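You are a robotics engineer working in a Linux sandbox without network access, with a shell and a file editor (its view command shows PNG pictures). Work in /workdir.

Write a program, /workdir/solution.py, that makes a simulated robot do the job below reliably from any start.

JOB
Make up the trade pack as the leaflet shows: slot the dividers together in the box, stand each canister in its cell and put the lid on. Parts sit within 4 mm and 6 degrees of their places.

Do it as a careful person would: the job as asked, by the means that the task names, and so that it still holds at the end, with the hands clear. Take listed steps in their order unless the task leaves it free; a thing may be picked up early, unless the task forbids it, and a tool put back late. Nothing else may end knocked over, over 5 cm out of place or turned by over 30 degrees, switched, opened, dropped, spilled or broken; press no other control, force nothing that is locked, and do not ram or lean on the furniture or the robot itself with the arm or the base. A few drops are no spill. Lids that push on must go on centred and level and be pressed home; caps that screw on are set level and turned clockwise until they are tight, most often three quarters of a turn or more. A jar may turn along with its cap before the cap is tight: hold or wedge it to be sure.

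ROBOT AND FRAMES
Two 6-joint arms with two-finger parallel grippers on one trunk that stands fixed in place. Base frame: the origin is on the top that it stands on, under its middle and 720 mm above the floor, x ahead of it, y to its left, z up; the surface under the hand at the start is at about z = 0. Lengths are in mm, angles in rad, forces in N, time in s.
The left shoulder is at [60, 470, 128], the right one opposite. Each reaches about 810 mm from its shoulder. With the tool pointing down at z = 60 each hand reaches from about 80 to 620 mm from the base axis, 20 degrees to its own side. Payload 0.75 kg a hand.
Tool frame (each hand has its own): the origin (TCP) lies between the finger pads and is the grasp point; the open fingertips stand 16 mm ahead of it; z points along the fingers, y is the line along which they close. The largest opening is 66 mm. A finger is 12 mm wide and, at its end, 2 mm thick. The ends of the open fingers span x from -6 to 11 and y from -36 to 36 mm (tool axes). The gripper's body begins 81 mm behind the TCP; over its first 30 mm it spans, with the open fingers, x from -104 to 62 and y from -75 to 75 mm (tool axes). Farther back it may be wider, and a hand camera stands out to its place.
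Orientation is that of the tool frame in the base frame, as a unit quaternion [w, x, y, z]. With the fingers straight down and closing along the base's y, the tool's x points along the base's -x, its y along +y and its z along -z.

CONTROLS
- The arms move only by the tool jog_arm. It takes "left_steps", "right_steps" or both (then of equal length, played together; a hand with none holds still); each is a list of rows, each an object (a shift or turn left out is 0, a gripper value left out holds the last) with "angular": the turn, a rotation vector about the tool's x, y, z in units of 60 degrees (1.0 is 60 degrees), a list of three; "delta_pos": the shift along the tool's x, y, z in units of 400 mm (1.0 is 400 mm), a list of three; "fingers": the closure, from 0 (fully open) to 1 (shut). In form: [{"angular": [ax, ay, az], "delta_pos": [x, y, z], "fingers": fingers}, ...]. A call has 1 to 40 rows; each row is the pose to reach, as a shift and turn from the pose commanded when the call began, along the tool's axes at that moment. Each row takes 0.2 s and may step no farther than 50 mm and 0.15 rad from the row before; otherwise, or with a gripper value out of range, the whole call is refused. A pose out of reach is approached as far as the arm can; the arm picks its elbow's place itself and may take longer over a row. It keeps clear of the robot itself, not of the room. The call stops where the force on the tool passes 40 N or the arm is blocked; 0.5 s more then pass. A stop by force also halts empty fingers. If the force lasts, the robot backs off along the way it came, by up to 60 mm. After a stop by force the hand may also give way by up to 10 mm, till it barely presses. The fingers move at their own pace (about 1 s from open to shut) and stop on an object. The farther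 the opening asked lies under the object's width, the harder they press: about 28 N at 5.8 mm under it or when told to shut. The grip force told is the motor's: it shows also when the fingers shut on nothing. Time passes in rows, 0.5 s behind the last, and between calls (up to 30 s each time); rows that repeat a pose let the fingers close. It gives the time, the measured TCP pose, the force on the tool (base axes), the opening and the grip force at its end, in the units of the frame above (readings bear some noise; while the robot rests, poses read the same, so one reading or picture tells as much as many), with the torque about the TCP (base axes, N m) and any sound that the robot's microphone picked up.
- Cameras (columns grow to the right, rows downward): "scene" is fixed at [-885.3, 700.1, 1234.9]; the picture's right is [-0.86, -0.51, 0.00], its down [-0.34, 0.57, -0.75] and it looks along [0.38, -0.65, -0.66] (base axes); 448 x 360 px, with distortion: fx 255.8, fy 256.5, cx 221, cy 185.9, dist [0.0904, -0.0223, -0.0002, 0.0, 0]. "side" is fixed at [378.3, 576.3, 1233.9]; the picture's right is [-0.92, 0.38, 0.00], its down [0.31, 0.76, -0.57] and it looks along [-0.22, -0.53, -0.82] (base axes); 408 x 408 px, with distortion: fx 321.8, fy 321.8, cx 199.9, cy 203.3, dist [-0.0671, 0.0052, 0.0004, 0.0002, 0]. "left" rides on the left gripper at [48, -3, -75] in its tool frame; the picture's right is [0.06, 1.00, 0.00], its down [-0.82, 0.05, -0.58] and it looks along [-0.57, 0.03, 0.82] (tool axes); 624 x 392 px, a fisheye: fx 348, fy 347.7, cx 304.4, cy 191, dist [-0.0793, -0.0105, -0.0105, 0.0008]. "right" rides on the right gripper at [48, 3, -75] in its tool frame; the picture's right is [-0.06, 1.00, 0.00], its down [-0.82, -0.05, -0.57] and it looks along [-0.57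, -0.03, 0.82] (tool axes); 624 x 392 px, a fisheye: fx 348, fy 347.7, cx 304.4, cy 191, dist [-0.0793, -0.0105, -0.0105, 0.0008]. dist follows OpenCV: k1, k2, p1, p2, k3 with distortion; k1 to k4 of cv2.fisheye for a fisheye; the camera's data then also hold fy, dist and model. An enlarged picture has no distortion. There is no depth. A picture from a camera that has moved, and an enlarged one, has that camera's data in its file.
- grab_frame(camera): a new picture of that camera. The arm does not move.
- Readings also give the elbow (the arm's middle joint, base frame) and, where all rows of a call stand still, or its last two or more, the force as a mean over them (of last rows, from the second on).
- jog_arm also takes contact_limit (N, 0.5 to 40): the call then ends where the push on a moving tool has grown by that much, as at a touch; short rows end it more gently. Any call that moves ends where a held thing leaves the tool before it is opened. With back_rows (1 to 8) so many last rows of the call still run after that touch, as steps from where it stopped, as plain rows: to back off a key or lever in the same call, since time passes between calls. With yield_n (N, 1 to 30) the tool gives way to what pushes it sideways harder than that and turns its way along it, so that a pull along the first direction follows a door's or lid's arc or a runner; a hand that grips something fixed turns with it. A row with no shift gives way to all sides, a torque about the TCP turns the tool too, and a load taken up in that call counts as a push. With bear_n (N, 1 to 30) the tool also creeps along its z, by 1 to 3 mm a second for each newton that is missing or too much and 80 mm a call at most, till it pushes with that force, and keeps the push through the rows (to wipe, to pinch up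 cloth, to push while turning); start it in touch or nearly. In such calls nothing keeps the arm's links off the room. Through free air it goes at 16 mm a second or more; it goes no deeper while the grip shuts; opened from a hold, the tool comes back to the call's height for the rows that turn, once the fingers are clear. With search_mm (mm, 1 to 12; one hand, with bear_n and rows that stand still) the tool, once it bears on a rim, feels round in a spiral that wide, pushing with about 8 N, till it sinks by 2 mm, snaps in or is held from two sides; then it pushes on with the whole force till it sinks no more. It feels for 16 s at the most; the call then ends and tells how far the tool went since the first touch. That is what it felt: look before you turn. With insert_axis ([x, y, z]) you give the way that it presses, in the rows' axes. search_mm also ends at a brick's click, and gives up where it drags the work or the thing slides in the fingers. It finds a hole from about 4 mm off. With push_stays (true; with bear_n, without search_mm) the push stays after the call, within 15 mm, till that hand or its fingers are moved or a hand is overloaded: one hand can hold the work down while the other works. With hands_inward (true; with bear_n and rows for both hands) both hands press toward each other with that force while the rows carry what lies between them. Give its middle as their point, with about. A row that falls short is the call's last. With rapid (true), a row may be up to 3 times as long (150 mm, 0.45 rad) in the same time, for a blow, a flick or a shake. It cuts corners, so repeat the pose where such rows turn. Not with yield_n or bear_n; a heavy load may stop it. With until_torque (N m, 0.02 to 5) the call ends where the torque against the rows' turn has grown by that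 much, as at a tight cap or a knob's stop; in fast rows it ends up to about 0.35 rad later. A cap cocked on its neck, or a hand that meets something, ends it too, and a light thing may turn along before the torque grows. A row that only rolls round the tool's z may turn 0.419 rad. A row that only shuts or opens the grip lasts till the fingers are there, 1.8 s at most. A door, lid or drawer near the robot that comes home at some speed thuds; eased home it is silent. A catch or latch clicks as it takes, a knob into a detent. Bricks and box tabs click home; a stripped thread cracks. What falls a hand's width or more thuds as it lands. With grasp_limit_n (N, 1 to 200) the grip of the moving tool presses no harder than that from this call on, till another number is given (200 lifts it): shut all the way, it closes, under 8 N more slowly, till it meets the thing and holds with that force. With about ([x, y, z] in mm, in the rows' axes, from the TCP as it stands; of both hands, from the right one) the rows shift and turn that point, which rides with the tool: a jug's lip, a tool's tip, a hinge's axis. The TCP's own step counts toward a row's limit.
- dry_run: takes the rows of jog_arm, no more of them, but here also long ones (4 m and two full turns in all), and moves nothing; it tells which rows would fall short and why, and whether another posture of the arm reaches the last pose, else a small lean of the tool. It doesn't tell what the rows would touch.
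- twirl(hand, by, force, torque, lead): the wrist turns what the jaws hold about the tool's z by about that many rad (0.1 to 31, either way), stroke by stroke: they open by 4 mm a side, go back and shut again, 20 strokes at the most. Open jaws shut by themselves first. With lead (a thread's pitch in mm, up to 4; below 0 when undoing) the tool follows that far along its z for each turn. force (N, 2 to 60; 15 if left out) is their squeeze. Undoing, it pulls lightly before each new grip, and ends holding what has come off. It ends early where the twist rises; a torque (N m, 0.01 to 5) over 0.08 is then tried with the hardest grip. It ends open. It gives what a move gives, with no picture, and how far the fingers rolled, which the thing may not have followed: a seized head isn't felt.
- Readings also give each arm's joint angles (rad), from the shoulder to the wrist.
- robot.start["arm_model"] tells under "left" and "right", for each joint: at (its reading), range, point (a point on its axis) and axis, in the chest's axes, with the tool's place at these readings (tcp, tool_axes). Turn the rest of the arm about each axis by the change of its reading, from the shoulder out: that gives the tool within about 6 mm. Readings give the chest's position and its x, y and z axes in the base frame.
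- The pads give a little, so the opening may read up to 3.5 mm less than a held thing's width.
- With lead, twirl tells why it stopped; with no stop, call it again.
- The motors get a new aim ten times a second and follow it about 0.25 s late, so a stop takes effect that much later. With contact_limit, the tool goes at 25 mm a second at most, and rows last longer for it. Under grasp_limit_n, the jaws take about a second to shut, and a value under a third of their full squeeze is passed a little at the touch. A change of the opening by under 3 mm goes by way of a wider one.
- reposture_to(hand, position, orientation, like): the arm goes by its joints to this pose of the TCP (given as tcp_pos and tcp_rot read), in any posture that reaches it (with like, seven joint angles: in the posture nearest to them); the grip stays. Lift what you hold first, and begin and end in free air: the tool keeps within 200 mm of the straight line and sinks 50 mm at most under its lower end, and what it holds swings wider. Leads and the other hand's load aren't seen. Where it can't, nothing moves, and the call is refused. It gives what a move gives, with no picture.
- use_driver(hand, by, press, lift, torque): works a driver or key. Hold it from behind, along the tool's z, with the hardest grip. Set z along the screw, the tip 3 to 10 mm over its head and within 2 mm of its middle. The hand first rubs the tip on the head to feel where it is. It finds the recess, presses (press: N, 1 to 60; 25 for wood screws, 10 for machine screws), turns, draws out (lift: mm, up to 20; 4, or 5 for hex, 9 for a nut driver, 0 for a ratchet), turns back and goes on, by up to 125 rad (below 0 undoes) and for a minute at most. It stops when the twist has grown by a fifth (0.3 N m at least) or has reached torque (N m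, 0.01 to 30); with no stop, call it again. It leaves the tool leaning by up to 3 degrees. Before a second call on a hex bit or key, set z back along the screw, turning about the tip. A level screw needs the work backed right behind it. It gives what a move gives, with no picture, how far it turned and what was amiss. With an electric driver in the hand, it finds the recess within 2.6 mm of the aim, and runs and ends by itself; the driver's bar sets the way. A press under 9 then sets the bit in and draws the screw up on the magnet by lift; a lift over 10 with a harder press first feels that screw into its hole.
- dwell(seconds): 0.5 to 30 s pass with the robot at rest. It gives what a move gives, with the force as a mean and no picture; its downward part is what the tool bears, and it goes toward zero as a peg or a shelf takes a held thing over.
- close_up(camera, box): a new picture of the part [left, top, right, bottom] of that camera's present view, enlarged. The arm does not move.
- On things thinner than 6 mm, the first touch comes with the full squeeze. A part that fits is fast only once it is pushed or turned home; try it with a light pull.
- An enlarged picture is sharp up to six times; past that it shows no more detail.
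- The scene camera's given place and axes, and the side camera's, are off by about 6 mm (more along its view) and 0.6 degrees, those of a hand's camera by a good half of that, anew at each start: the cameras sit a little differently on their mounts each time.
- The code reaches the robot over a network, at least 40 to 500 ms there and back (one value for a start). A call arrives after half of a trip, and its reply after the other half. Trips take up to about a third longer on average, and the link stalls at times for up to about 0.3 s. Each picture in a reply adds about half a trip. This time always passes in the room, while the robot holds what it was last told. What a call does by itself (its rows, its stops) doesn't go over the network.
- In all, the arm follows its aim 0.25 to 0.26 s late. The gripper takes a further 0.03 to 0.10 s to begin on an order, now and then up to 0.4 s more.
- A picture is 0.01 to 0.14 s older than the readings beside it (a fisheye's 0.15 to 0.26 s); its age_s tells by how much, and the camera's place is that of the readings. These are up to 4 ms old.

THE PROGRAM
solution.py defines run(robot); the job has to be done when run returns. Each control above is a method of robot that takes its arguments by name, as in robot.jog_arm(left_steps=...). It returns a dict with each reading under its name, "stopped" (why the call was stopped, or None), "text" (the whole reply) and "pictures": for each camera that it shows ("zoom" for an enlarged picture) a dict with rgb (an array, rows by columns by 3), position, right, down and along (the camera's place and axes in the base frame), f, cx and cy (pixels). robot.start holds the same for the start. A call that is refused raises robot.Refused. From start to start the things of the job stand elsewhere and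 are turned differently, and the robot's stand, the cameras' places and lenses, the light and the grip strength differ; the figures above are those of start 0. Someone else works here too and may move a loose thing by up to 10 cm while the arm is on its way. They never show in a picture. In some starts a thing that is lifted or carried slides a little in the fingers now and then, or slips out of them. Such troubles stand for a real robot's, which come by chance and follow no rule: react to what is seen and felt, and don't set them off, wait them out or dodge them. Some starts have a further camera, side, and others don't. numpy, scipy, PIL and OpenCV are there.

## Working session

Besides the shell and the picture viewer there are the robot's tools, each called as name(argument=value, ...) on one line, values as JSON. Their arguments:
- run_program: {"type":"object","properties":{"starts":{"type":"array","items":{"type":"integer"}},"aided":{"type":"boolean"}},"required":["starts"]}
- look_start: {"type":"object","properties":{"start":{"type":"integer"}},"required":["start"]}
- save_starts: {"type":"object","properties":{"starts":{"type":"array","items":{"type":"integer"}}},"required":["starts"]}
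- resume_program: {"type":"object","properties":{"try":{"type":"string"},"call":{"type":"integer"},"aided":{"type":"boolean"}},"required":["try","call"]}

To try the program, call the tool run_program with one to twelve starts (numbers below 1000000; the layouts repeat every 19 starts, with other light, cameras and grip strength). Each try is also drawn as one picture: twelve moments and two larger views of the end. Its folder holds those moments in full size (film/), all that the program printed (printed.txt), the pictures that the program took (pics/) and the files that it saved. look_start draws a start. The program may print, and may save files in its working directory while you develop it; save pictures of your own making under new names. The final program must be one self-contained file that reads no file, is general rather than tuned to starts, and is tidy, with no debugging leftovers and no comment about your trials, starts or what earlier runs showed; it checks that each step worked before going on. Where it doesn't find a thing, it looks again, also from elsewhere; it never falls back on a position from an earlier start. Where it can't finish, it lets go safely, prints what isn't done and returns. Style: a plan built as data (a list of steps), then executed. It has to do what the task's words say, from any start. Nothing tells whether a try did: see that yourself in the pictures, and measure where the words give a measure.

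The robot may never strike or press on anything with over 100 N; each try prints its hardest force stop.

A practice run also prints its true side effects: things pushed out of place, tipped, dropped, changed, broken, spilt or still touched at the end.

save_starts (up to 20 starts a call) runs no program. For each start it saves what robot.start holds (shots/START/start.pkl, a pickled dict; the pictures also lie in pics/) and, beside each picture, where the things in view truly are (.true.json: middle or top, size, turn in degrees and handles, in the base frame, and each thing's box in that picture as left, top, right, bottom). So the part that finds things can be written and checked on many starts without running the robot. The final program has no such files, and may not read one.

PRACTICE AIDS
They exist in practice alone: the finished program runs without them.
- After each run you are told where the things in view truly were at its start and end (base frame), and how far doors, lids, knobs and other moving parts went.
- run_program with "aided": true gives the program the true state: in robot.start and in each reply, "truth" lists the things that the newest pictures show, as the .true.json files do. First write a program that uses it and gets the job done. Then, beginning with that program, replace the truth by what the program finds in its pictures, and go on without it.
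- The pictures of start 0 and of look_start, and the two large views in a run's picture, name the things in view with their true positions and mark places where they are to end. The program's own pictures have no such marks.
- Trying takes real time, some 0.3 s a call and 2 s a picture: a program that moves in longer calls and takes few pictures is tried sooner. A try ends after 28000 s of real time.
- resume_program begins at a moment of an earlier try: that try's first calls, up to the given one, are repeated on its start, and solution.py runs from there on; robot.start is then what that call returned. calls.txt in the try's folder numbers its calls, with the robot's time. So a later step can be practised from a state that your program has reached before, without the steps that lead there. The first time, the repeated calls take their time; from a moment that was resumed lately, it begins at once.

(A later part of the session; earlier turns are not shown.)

run_program(starts=[410,411,412,413,414,415,416,417,418,419,420,421])

```text
start 410: the program ran to its end; ended at 654 s after 335 calls; force stops 0; side effects: none; picture: runs/019_start410/film.png
truly, at the start (base frame, mm): trade box middle [288.0, 110.0, 29.0], turned 171.0 degrees; long divider middle [372.0, 325.0, 40.0], turned -87.0 degrees; short divider middle [327.0, 322.0, 40.0], turned -87.0 degrees; short divider middle [283.0, 320.0, 40.0], turned -87.0 degrees; red canister middle [151.0, -175.0, 47.0], turned -13.0 degrees; red canister middle [133.0, -25.0, 47.0], turned -85.0 degrees; yellow canister middle [226.0, -125.0, 47.0], turned 65.0 degrees; yellow canister middle [245.0, -208.0, 47.0], turned -151.0 degrees; blue canister middle [164.0, 192.0, 47.0], turned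 3.0 degrees; blue canister middle [131.0, -331.0, 47.0], turned 110.0 degrees; trade box lid middle [511.0, -182.0, 42.0], turned -171.0 degrees; divider rack middle [327.0, 322.0, 12.0], turned -87.0 degrees; leaflet middle [529.0, 161.0, 133.0], turned -95.0 degrees
truly, at the end (base frame, mm): trade box middle [259.0, 1.0, 29.0], turned 172.0 degrees; long divider middle [259.0, 1.0, 38.0], turned -8.0 degrees; short divider middle [236.0, 5.0, 38.0], turned -98.0 degrees; short divider middle [281.0, -2.0, 38.0], turned -98.0 degrees; red canister middle [211.0, -16.0, 51.0], turned 38.0 degrees; red canister middle [307.0, 18.0, 51.0], turned -79.0 degrees; yellow canister middle [261.0, 23.0, 51.0], turned 42.0 degrees; yellow canister middle [256.0, -21.0, 51.0], turned -174.0 degrees; blue canister middle [218.0, 30.0, 51.0], turned 25.0 degrees; blue canister middle [301.0, -29.0, 51.0], turned 86.0 degrees; trade box lid middle [258.0, 0.0, 85.0], turned -8.0 degrees; divider rack middle [329.0, 322.0, 12.0], turned -87.0 degrees; leaflet middle [529.0, 161.0, 133.0], turned -95.0 degrees
The trade pack is made up.

start 411: the program ran to its end; ended at 568 s after 328 calls; force stops 0; side effects: none; picture: runs/019_start411/film.png
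truly, at the start (base frame, mm): trade box middle [264.0, 18.0, 29.0], turned 164.0 degrees; long divider middle [407.0, 213.0, 40.0], turned -94.0 degrees; short divider middle [362.0, 217.0, 40.0], turned -94.0 degrees; short divider middle [317.0, 220.0, 40.0], turned -94.0 degrees; red canister middle [336.0, -135.0, 47.0], turned 29.0 degrees; red canister middle [281.0, -322.0, 47.0], turned 110.0 degrees; yellow canister middle [406.0, -167.0, 47.0], turned 22.0 degrees; yellow canister middle [418.0, -65.0, 47.0], turned 172.0 degrees; blue canister middle [108.0, -148.0, 47.0], turned 6.0 degrees; blue canister middle [393.0, -318.0, 47.0], turned 34.0 degrees; trade box lid middle [549.0, -273.0, 42.0], turned 43.0 degrees; divider rack middle [362.0, 217.0, 12.0], turned -94.0 degrees; leaflet middle [644.0, 60.0, 133.0], turned -90.0 degrees
truly, at the end (base frame, mm): trade box middle [264.0, 20.0, 29.0], turned 164.0 degrees; long divider middle [264.0, 20.0, 38.0], turned -16.0 degrees; short divider middle [285.0, 13.0, 38.0], turned -106.0 degrees; short divider middle [242.0, 26.0, 38.0], turned -106.0 degrees; red canister middle [213.0, 11.0, 51.0], turned 103.0 degrees; red canister middle [311.0, 28.0, 51.0], turned 109.0 degrees; yellow canister middle [269.0, 41.0, 51.0], turned 21.0 degrees; yellow canister middle [258.0, -3.0, 51.0], turned 157.0 degrees; blue canister middle [300.0, -14.0, 51.0], turned -41.0 degrees; blue canister middle [228.0, 54.0, 51.0], turned 36.0 degrees; trade box lid middle [263.0, 19.0, 85.0], turned -16.0 degrees; divider rack middle [364.0, 217.0, 12.0], turned -95.0 degrees
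The trade pack is made up.

start 412: the program ran to its end; ended at 603 s after 350 calls; force stops 0; side effects: none; picture: runs/019_start412/film.png
truly, at the start (base frame, mm): trade box middle [379.0, 114.0, 29.0], turned 12.0 degrees; long divider middle [240.0, 200.0, 40.0], turned -102.0 degrees; short divider middle [196.0, 210.0, 40.0], turned -102.0 degrees; short divider middle [152.0, 219.0, 40.0], turned -102.0 degrees; red canister middle [321.0, -304.0, 47.0], turned -29.0 degrees; red canister middle [78.0, -266.0, 47.0], turned -176.0 degrees; yellow canister middle [103.0, -98.0, 47.0], turned -165.0 degrees; yellow canister middle [147.0, 35.0, 47.0], turned 178.0 degrees; blue canister middle [370.0, -13.0, 47.0], turned 88.0 degrees; blue canister middle [254.0, 54.0, 47.0], turned 38.0 degrees; trade box lid middle [335.0, -161.0, 42.0], turned -101.0 degrees; divider rack middle [196.0, 210.0, 12.0], turned -102.0 degrees; leaflet middle [581.0, 155.0, 133.0], turned -91.0 degrees
truly, at the end (base frame, mm): trade box middle [255.0, -1.0, 29.0], turned -8.0 degrees; long divider middle [254.0, -1.0, 38.0], turned -8.0 degrees; short divider middle [277.0, -4.0, 38.0], turned -98.0 degrees; short divider middle [232.0, 2.0, 38.0], turned -98.0 degrees; red canister middle [302.0, 14.0, 51.0], turned -22.0 degrees; red canister middle [208.0, -15.0, 51.0], turned -140.0 degrees; yellow canister middle [253.0, -23.0, 51.0], turned 173.0 degrees; yellow canister middle [258.0, 21.0, 51.0], turned -161.0 degrees; blue canister middle [296.0, -29.0, 51.0], turned 93.0 degrees; blue canister middle [214.0, 28.0, 51.0], turned 20.0 degrees; trade box lid middle [254.0, -2.0, 85.0], turned 172.0 degrees; divider rack middle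 [198.0, 209.0, 12.0], turned -102.0 degrees
The trade pack is made up.

start 413: the program ran to its end; ended at 729 s after 335 calls; force stops 0; side effects: none; picture: runs/019_start413/film.png
truly, at the start (base frame, mm): trade box middle [216.0, -124.0, 29.0], turned -86.0 degrees; long divider middle [397.0, 132.0, 40.0], turned -75.0 degrees; short divider middle [354.0, 121.0, 40.0], turned -75.0 degrees; short divider middle [310.0, 110.0, 40.0], turned -75.0 degrees; red canister middle [253.0, -390.0, 47.0], turned -86.0 degrees; red canister middle [522.0, -487.0, 47.0], turned 61.0 degrees; yellow canister middle [392.0, -49.0, 47.0], turned 112.0 degrees; yellow canister middle [269.0, -242.0, 47.0], turned -129.0 degrees; blue canister middle [224.0, 13.0, 47.0], turned 58.0 degrees; blue canister middle [400.0, -244.0, 47.0], turned -154.0 degrees; trade box lid middle [612.0, -305.0, 42.0], turned 107.0 degrees; divider rack middle [354.0, 121.0, 12.0], turned -75.0 degrees; leaflet middle [593.0, 91.0, 133.0], turned -78.0 degrees
truly, at the end (base frame, mm): trade box middle [170.0, -54.0, 29.0], turned -45.0 degrees; long divider middle [171.0, -54.0, 38.0], turned -46.0 degrees; short divider middle [186.0, -71.0, 38.0], turned -135.0 degrees; short divider middle [155.0, -38.0, 38.0], turned -135.0 degrees; red canister middle [124.0, -37.0, 51.0], turned -14.0 degrees; red canister middle [218.0, -69.0, 51.0], turned 59.0 degrees; yellow canister middle [187.0, -38.0, 51.0], turned 154.0 degrees; yellow canister middle [155.0, -69.0, 51.0], turned -87.0 degrees; blue canister middle [187.0, -102.0, 51.0], turned 73.0 degrees; blue canister middle [156.0, -6.0, 51.0], turned -101.0 degrees; trade box lid middle [170.0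, -54.0, 85.0], turned -45.0 degrees; divider rack middle [353.0, 121.0, 12.0], turned -75.0 degrees
The trade pack is made up.

start 414: the program ran to its end; ended at 696 s after 339 calls; force stops 0; side effects: none; picture: runs/019_start414/film.png
truly, at the start (base frame, mm): trade box middle [213.0, 73.0, 29.0], turned 21.0 degrees; long divider middle [257.0, 326.0, 40.0], turned -62.0 degrees; short divider middle [217.0, 305.0, 40.0], turned -62.0 degrees; short divider middle [177.0, 283.0, 40.0], turned -62.0 degrees; red canister middle [75.0, -190.0, 47.0], turned -62.0 degrees; red canister middle [337.0, 12.0, 47.0], turned -141.0 degrees; yellow canister middle [411.0, -109.0, 47.0], turned -117.0 degrees; yellow canister middle [251.0, -48.0, 47.0], turned 82.0 degrees; blue canister middle [406.0, 83.0, 47.0], turned -38.0 degrees; blue canister middle [325.0, -111.0, 47.0], turned 106.0 degrees; trade box lid middle [547.0, -188.0, 42.0], turned 165.0 degrees; divider rack middle [217.0, 305.0, 12.0], turned -62.0 degrees; leaflet middle [568.0, 185.0, 133.0], turned -96.0 degrees
truly, at the end (base frame, mm): trade box middle [167.0, 19.0, 29.0], turned -159.0 degrees; long divider middle [167.0, 19.0, 38.0], turned -159.0 degrees; short divider middle [188.0, 26.0, 38.0], turned -69.0 degrees; short divider middle [145.0, 11.0, 38.0], turned -69.0 degrees; red canister middle [201.0, 57.0, 51.0], turned -86.0 degrees; red canister middle [135.0, -19.0, 51.0], turned 167.0 degrees; yellow canister middle [159.0, 40.0, 51.0], turned -96.0 degrees; yellow canister middle [177.0, -3.0, 51.0], turned 77.0 degrees; blue canister middle [117.0, 25.0, 51.0], turned -107.0 degrees; blue canister middle [219.0, 14.0, 51.0], turned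 125.0 degrees; trade box lid middle [166.0, 20.0, 85.0], turned 21.0 degrees; divider rack middle [217.0, 305.0, 12.0], turned -62.0 degrees; leaflet middle [568.0, 185.0, 133.0], turned -96.0 degrees
The trade pack is made up.

start 415: the program ran to its end; ended at 612 s after 342 calls; force stops 0; side effects: none; picture: runs/019_start415/film.png
truly, at the start (base frame, mm): trade box middle [316.0, 31.0, 29.0], turned 31.0 degrees; long divider middle [471.0, 271.0, 40.0], turned -92.0 degrees; short divider middle [426.0, 272.0, 40.0], turned -92.0 degrees; short divider middle [381.0, 274.0, 40.0], turned -92.0 degrees; red canister middle [479.0, 69.0, 47.0], turned -94.0 degrees; red canister middle [319.0, -238.0, 47.0], turned -156.0 degrees; yellow canister middle [311.0, -170.0, 47.0], turned -65.0 degrees; yellow canister middle [245.0, -248.0, 47.0], turned -75.0 degrees; blue canister middle [231.0, -93.0, 47.0], turned 68.0 degrees; blue canister middle [328.0, -389.0, 47.0], turned -89.0 degrees; trade box lid middle [495.0, -316.0, 42.0], turned 66.0 degrees; divider rack middle [426.0, 272.0, 12.0], turned -92.0 degrees; leaflet middle [650.0, 95.0, 133.0], turned -90.0 degrees
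truly, at the end (base frame, mm): trade box middle [214.0, 2.0, 29.0], turned -149.0 degrees; long divider middle [214.0, 2.0, 38.0], turned -149.0 degrees; short divider middle [195.0, -10.0, 38.0], turned -59.0 degrees; short divider middle [233.0, 13.0, 38.0], turned -59.0 degrees; red canister middle [189.0, -40.0, 51.0], turned -153.0 degrees; red canister middle [240.0, 44.0, 51.0], turned -126.0 degrees; yellow canister middle [203.0, 22.0, 51.0], turned -37.0 degrees; yellow canister middle [226.0, -18.0, 51.0], turned -43.0 degrees; blue canister middle [166.0, -2.0, 51.0], turned 39.0 degrees; blue canister middle [265.0, 5.0, 51.0], turned -28.0 degrees; trade box lid middle [214.0, 2.0, 85.0], turned 31.0 degrees; divider rack middle [427.0, 272.0, 12.0], turned -92.0 degrees
The trade pack is made up.

start 416: the program ran to its end; ended at 588 s after 327 calls; force stops 0; side effects: none; picture: runs/019_start416/film.png
truly, at the start (base frame, mm): trade box middle [178.0, 107.0, 29.0], turned 140.0 degrees; long divider middle [417.0, 250.0, 40.0], turned -90.0 degrees; short divider middle [372.0, 250.0, 40.0], turned -90.0 degrees; short divider middle [327.0, 250.0, 40.0], turned -90.0 degrees; red canister middle [304.0, -231.0, 47.0], turned 99.0 degrees; red canister middle [351.0, -32.0, 47.0], turned -176.0 degrees; yellow canister middle [139.0, -18.0, 47.0], turned 3.0 degrees; yellow canister middle [57.0, -238.0, 47.0], turned -141.0 degrees; blue canister middle [381.0, 32.0, 47.0], turned -88.0 degrees; blue canister middle [253.0, -307.0, 47.0], turned 175.0 degrees; trade box lid middle [429.0, -180.0, 42.0], turned 11.0 degrees; divider rack middle [372.0, 250.0, 12.0], turned -90.0 degrees; leaflet middle [568.0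, 199.0, 133.0], turned -93.0 degrees
truly, at the end (base frame, mm): trade box middle [228.0, 3.0, 29.0], turned 120.0 degrees; long divider middle [228.0, 3.0, 38.0], turned -60.0 degrees; short divider middle [217.0, 23.0, 38.0], turned -150.0 degrees; short divider middle [239.0, -16.0, 38.0], turned -150.0 degrees; red canister middle [186.0, 31.0, 51.0], turned 131.0 degrees; red canister middle [269.0, -23.0, 51.0], turned 111.0 degrees; yellow canister middle [248.0, 15.0, 51.0], turned 19.0 degrees; yellow canister middle [208.0, -9.0, 51.0], turned -155.0 degrees; blue canister middle [226.0, 54.0, 51.0], turned -146.0 degrees; blue canister middle [231.0, -46.0, 51.0], turned -155.0 degrees; trade box lid middle [229.0, 3.0, 85.0], turned 120.0 degrees; divider rack middle [373.0, 250.0, 12.0], turned -90.0 degrees; leaflet middle [568.0, 199.0, 133.0], turned -93.0 degrees
The trade pack is made up.

start 417: the program ran to its end; ended at 553 s after 318 calls; force stops 0; side effects: none; picture: runs/019_start417/film.png
truly, at the start (base frame, mm): trade box middle [278.0, -9.0, 29.0], turned 19.0 degrees; long divider middle [368.0, 234.0, 40.0], turned -116.0 degrees; short divider middle [328.0, 254.0, 40.0], turned -116.0 degrees; short divider middle [288.0, 274.0, 40.0], turned -116.0 degrees; red canister middle [421.0, -53.0, 47.0], turned 42.0 degrees; red canister middle [467.0, -317.0, 47.0], turned -143.0 degrees; yellow canister middle [288.0, 106.0, 47.0], turned 18.0 degrees; yellow canister middle [406.0, 65.0, 47.0], turned 98.0 degrees; blue canister middle [123.0, -210.0, 47.0], turned 121.0 degrees; blue canister middle [339.0, -322.0, 47.0], turned -114.0 degrees; trade box lid middle [429.0, -186.0, 42.0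], turned 103.0 degrees; divider rack middle [328.0, 254.0, 12.0], turned -116.0 degrees; leaflet middle [642.0, 107.0, 133.0], turned -90.0 degrees
truly, at the end (base frame, mm): trade box middle [280.0, -6.0, 29.0], turned 19.0 degrees; long divider middle [280.0, -6.0, 38.0], turned 19.0 degrees; short divider middle [259.0, -13.0, 38.0], turned -71.0 degrees; short divider middle [302.0, 1.0, 38.0], turned -70.0 degrees; red canister middle [246.0, -42.0, 51.0], turned 138.0 degrees; red canister middle [314.0, 31.0, 51.0], turned -93.0 degrees; yellow canister middle [288.0, -28.0, 51.0], turned 50.0 degrees; yellow canister middle [274.0, 15.0, 51.0], turned 117.0 degrees; blue canister middle [329.0, -11.0, 51.0], turned 111.0 degrees; blue canister middle [231.0, 2.0, 51.0], turned -81.0 degrees; trade box lid middle [280.0, -6.0, 85.0], turned 19.0 degrees; divider rack middle [331.0, 253.0, 12.0], turned -117.0 degrees
The trade pack is made up.

start 418: the program ran to its end; ended at 671 s after 331 calls; force stops 0; side effects: none; picture: runs/019_start418/film.png
truly, at the start (base frame, mm): trade box middle [158.0, 101.0, 29.0], turned 93.0 degrees; long divider middle [457.0, 257.0, 40.0], turned -108.0 degrees; short divider middle [414.0, 271.0, 40.0], turned -108.0 degrees; short divider middle [371.0, 284.0, 40.0], turned -108.0 degrees; red canister middle [327.0, -140.0, 47.0], turned 7.0 degrees; red canister middle [388.0, -221.0, 47.0], turned -35.0 degrees; yellow canister middle [450.0, -240.0, 47.0], turned 0.0 degrees; yellow canister middle [112.0, -269.0, 47.0], turned 16.0 degrees; blue canister middle [554.0, -165.0, 47.0], turned -80.0 degrees; blue canister middle [246.0, -233.0, 47.0], turned 27.0 degrees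; trade box lid middle [394.0, 23.0, 42.0], turned -144.0 degrees; divider rack middle [414.0, 271.0, 12.0], turned -108.0 degrees; leaflet middle [614.0, 134.0, 133.0], turned -89.0 degrees
truly, at the end (base frame, mm): trade box middle [173.0, 16.0, 29.0], turned 93.0 degrees; long divider middle [173.0, 15.0, 38.0], turned -87.0 degrees; short divider middle [172.0, 38.0, 38.0], turned 3.0 degrees; short divider middle [174.0, -7.0, 38.0], turned 3.0 degrees; red canister middle [198.0, -28.0, 51.0], turned 9.0 degrees; yellow canister middle [151.0, 15.0, 51.0], turned 122.0 degrees; yellow canister middle [197.0, 16.0, 51.0], turned -11.0 degrees; blue canister middle [155.0, -32.0, 51.0], turned -47.0 degrees; blue canister middle [194.0, 63.0, 51.0], turned 30.0 degrees; trade box lid middle [172.0, 16.0, 85.0], turned 93.0 degrees; divider rack middle [415.0, 270.0, 12.0], turned -108.0 degrees
The trade pack is made up.

start 419: the program ran to its end; ended at 634 s after 353 calls; force stops 0; side effects: none; picture: runs/019_start419/film.png
truly, at the start (base frame, mm): trade box middle [436.0, -72.0, 29.0], turned 91.0 degrees; long divider middle [405.0, 186.0, 40.0], turned -94.0 degrees; short divider middle [360.0, 189.0, 40.0], turned -94.0 degrees; short divider middle [315.0, 192.0, 40.0], turned -94.0 degrees; red canister middle [213.0, -49.0, 47.0], turned 105.0 degrees; red canister middle [331.0, -282.0, 47.0], turned 104.0 degrees; yellow canister middle [278.0, -101.0, 47.0], turned -122.0 degrees; yellow canister middle [326.0, 16.0, 47.0], turned 19.0 degrees; blue canister middle [444.0, -411.0, 47.0], turned -27.0 degrees; blue canister middle [180.0, -358.0, 47.0], turned -128.0 degrees; trade box lid middle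 [592.0, -210.0, 42.0], turned 103.0 degrees; divider rack middle [360.0, 189.0, 12.0], turned -94.0 degrees; leaflet middle [623.0, 153.0, 133.0], turned -87.0 degrees
truly, at the end (base frame, mm): trade box middle [172.0, 39.0, 29.0], turned 51.0 degrees; long divider middle [172.0, 39.0, 38.0], turned -129.0 degrees; short divider middle [158.0, 21.0, 38.0], turned -39.0 degrees; short divider middle [186.0, 56.0, 38.0], turned -39.0 degrees; red canister middle [183.0, 89.0, 51.0], turned 96.0 degrees; red canister middle [162.0, -9.0, 51.0], turned 168.0 degrees; yellow canister middle [188.0, 25.0, 51.0], turned -174.0 degrees; yellow canister middle [155.0, 53.0, 51.0], turned -7.0 degrees; blue canister middle [218.0, 60.0, 51.0], turned 66.0 degrees; blue canister middle [127.0, 19.0, 51.0], turned -78.0 degrees; trade box lid middle [172.0, 39.0, 85.0], turned 51.0 degrees; divider rack middle [361.0, 189.0, 12.0], turned -94.0 degrees
The trade pack is made up.

start 420: the program ran to its end; ended at 631 s after 354 calls; force stops 0; side effects: none; picture: runs/019_start420/film.png
truly, at the start (base frame, mm): trade box middle [249.0, -75.0, 29.0], turned -79.0 degrees; long divider middle [346.0, 132.0, 40.0], turned -101.0 degrees; short divider middle [302.0, 140.0, 40.0], turned -101.0 degrees; short divider middle [258.0, 148.0, 40.0], turned -101.0 degrees; red canister middle [67.0, -208.0, 47.0], turned -83.0 degrees; red canister middle [40.0, -306.0, 47.0], turned -110.0 degrees; yellow canister middle [355.0, -234.0, 47.0], turned 120.0 degrees; yellow canister middle [-28.0, -347.0, 47.0], turned -124.0 degrees; blue canister middle [176.0, -246.0, 47.0], turned 144.0 degrees; blue canister middle [518.0, -277.0,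 47.0], turned 156.0 degrees; trade box lid middle [268.0, -452.0, 42.0], turned 96.0 degrees; divider rack middle [302.0, 140.0, 12.0], turned -101.0 degrees
truly, at the end (base frame, mm): trade box middle [178.0, -21.0, 29.0], turned -78.0 degrees; long divider middle [178.0, -21.0, 38.0], turned -79.0 degrees; short divider middle [182.0, -44.0, 38.0], turned 12.0 degrees; short divider middle [174.0, 1.0, 38.0], turned 12.0 degrees; red canister middle [146.0, 19.0, 51.0], turned -117.0 degrees; red canister middle [210.0, -59.0, 51.0], turned -138.0 degrees; yellow canister middle [200.0, -17.0, 51.0], turned 173.0 degrees; blue canister middle [165.0, -69.0, 51.0], turned 139.0 degrees; blue canister middle [190.0, 29.0, 51.0], turned 71.0 degrees; trade box lid middle [179.0, -21.0, 85.0], turned -79.0 degrees; divider rack middle [302.0, 140.0, 12.0], turned -101.0 degrees
The trade pack is made up.

start 421: the program ran to its end; ended at 535 s after 307 calls; force stops 0; side effects: none; picture: runs/019_start421/film.png
truly, at the start (base frame, mm): trade box middle [212.0, -27.0, 29.0], turned 94.0 degrees; long divider middle [244.0, 201.0, 40.0], turned -66.0 degrees; short divider middle [203.0, 183.0, 40.0], turned -66.0 degrees; short divider middle [162.0, 164.0, 40.0], turned -66.0 degrees; red canister middle [322.0, -23.0, 47.0], turned -70.0 degrees; red canister middle [85.0, -326.0, 47.0], turned -58.0 degrees; yellow canister middle [257.0, -221.0, 47.0], turned -22.0 degrees; yellow canister middle [321.0, -114.0, 47.0], turned -67.0 degrees; blue canister middle [226.0, -319.0, 47.0], turned -173.0 degrees; blue canister middle [180.0, -201.0, 47.0], turned -81.0 degrees; trade box lid middle [399.0, -344.0, 42.0],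 turned 108.0 degrees; divider rack middle [203.0, 183.0, 12.0], turned -66.0 degrees
truly, at the end (base frame, mm): trade box middle [215.0, -25.0, 29.0], turned 95.0 degrees; long divider middle [215.0, -25.0, 38.0], turned -85.0 degrees; short divider middle [216.0, -47.0, 38.0], turned 5.0 degrees; short divider middle [212.0, -3.0, 38.0], turned 5.0 degrees; red canister middle [189.0, 19.0, 51.0], turned -79.0 degrees; red canister middle [241.0, -67.0, 51.0], turned -96.0 degrees; yellow canister middle [236.0, -22.0, 51.0], turned -32.0 degrees; yellow canister middle [193.0, -26.0, 51.0], turned -75.0 degrees; blue canister middle [233.0, 22.0, 51.0], turned -168.0 degrees; blue canister middle [197.0, -71.0, 51.0], turned -105.0 degrees; trade box lid middle [215.0, -24.0, 85.0], turned 95.0 degrees; divider rack middle [204.0, 182.0, 12.0], turned -65.0 degrees
The trade pack is made up.
```

```bash
cd /workdir; cat > judge.py <<'E'
import numpy as np,sys
# per line: start; box x y yaw; long x y yaw; short; short; lid; then colour x y ...
for line in sys.stdin:
    f=[p.split() for p in line.strip().split(';')];b=np.array(f[1],float);a=np.radians(b[2]);R=np.array([[np.cos(a),np.sin(a)],[-np.sin(a),np.cos(a)]])
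    loc=lambda p:R@(np.array(p,float)-b[:2]);E=[];A=[]
    for p,goals,yaw in zip(f[2:6],([(0,0)],[(22.4,0),(-22.4,0)],[(22.4,0),(-22.4,0)],[(0,0)]),(0,90,90,0)):
        E.append(min(np.linalg.norm(loc(p[:2])-g) for g in goals));A.append(abs((float(p[2])-b[2]-yaw+90)%180-90))
    for c,*p in f[6:]:
        g=np.array({'r':(44.8,22.4),'y':(0,22.4),'b':(-44.8,22.4)}[c]);E.append(min(np.linalg.norm(loc(p)-s*g) for s in (1,-1)))
    print(f[0][0],'worst mm',round(max(E),1),'worst deg',max(A),'parts',len(E))
E
python3 judge.py <<'E'
410;259 1 172;259 1 -8;236 5 -98;281 -2 -98;258 0 -8;r 211 -16;r 307 18;y 261 23;y 256 -21;b 218 30;b 301 -29
411;264 20 164;264 20 -16;285 13 -106;242 26 -106;263 19 -16;r 213 11;r 311 28;y 269 41;y 258 -3;b 300 -14;b 228 54
412;255 -1 -8;254 -1 -8;277 -4 -98;232 2 -98;254 -2 172;r 302 14;r 208 -15;y 253 -23;y 258 21;b 296 -29;b 214 28
413;170 -54 -45;171 -54 -46;186 -71 -135;155 -38 -135;170 -54 -45;r 124 -37;r 218 -69;y 187 -38;y 155 -69;b 187 -102;b 156 -6
414;167 19 -159;167 19 -159;188 26 -69;145 11 -69;166 20 21;r 201 57;r 135 -19;y 159 40;y 177 -3;b 117 25;b 219 14
415;214 2 -149;214 2 -149;195 -10 -59;233 13 -59;214 2 31;r 189 -40;r 240 44;y 203 22;y 226 -18;b 166 -2;b 265 5
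416;228 3 120;228 3 -60;217 23 -150;239 -16 -150;229 3 120;r 186 31;r 269 -23;y 248 15;y 208 -9;b 226 54;b 231 -46
417;280 -6 19;280 -6 19;259 -13 -71;302 1 -70;280 -6 19;r 246 -42;r 314 31;y 288 -28;y 274 15;b 329 -11;b 231 2
418;173 16 93;173 15 -87;172 38 3;174 -7 3;172 16 93;r 198 -28;y 151 15;y 197 16;b 155 -32;b 194 63
419;172 39 51;172 39 -129;158 21 -39;186 56 -39;172 39 51;r 183 89;r 162 -9;y 188 25;y 155 53;b 218 60;b 127 19
420;178 -21 -78;178 -21 -79;182 -44 12;174 1 12;179 -21 -79;r 146 19;r 210 -59;y 200 -17;b 165 -69;b 190 29
421;215 -25 95;215 -25 -85;216 -47 5;212 -3 5;215 -24 95;r 189 19;r 241 -67;y 236 -22;y 193 -26;b 233 22;b 197 -71
E
python3 - <<'E'
import glob,cv2,numpy as np
rows=[]
for s in (418,420):
    z=sorted(glob.glob(f'runs/019_start{s}/pics/*zoom*.png'))
    rows.append(np.hstack([cv2.resize(cv2.imread(z[k]),(300,300),interpolation=cv2.INTER_AREA) for k in (-8,-7,-6,-5,-1)]))
cv2.imwrite('v/check019.png',np.vstack(rows))
E
```

```text
410 worst mm 1.8 worst deg 0.0 parts 10
411 worst mm 2.5 worst deg 0.0 parts 10
412 worst mm 2.0 worst deg 0.0 parts 10
413 worst mm 1.9 worst deg 1.0 parts 10
414 worst mm 2.3 worst deg 0.0 parts 10
415 worst mm 1.9 worst deg 0.0 parts 10
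416 worst mm 1.8 worst deg 0.0 parts 10
417 worst mm 1.7 worst deg 1.0 parts 10
418 worst mm 2.9 worst deg 0.0 parts 9
419 worst mm 1.4 worst deg 0.0 parts 10
420 worst mm 1.6 worst deg 1.0 parts 9
421 worst mm 1.7 worst deg 0.0 parts 10
```

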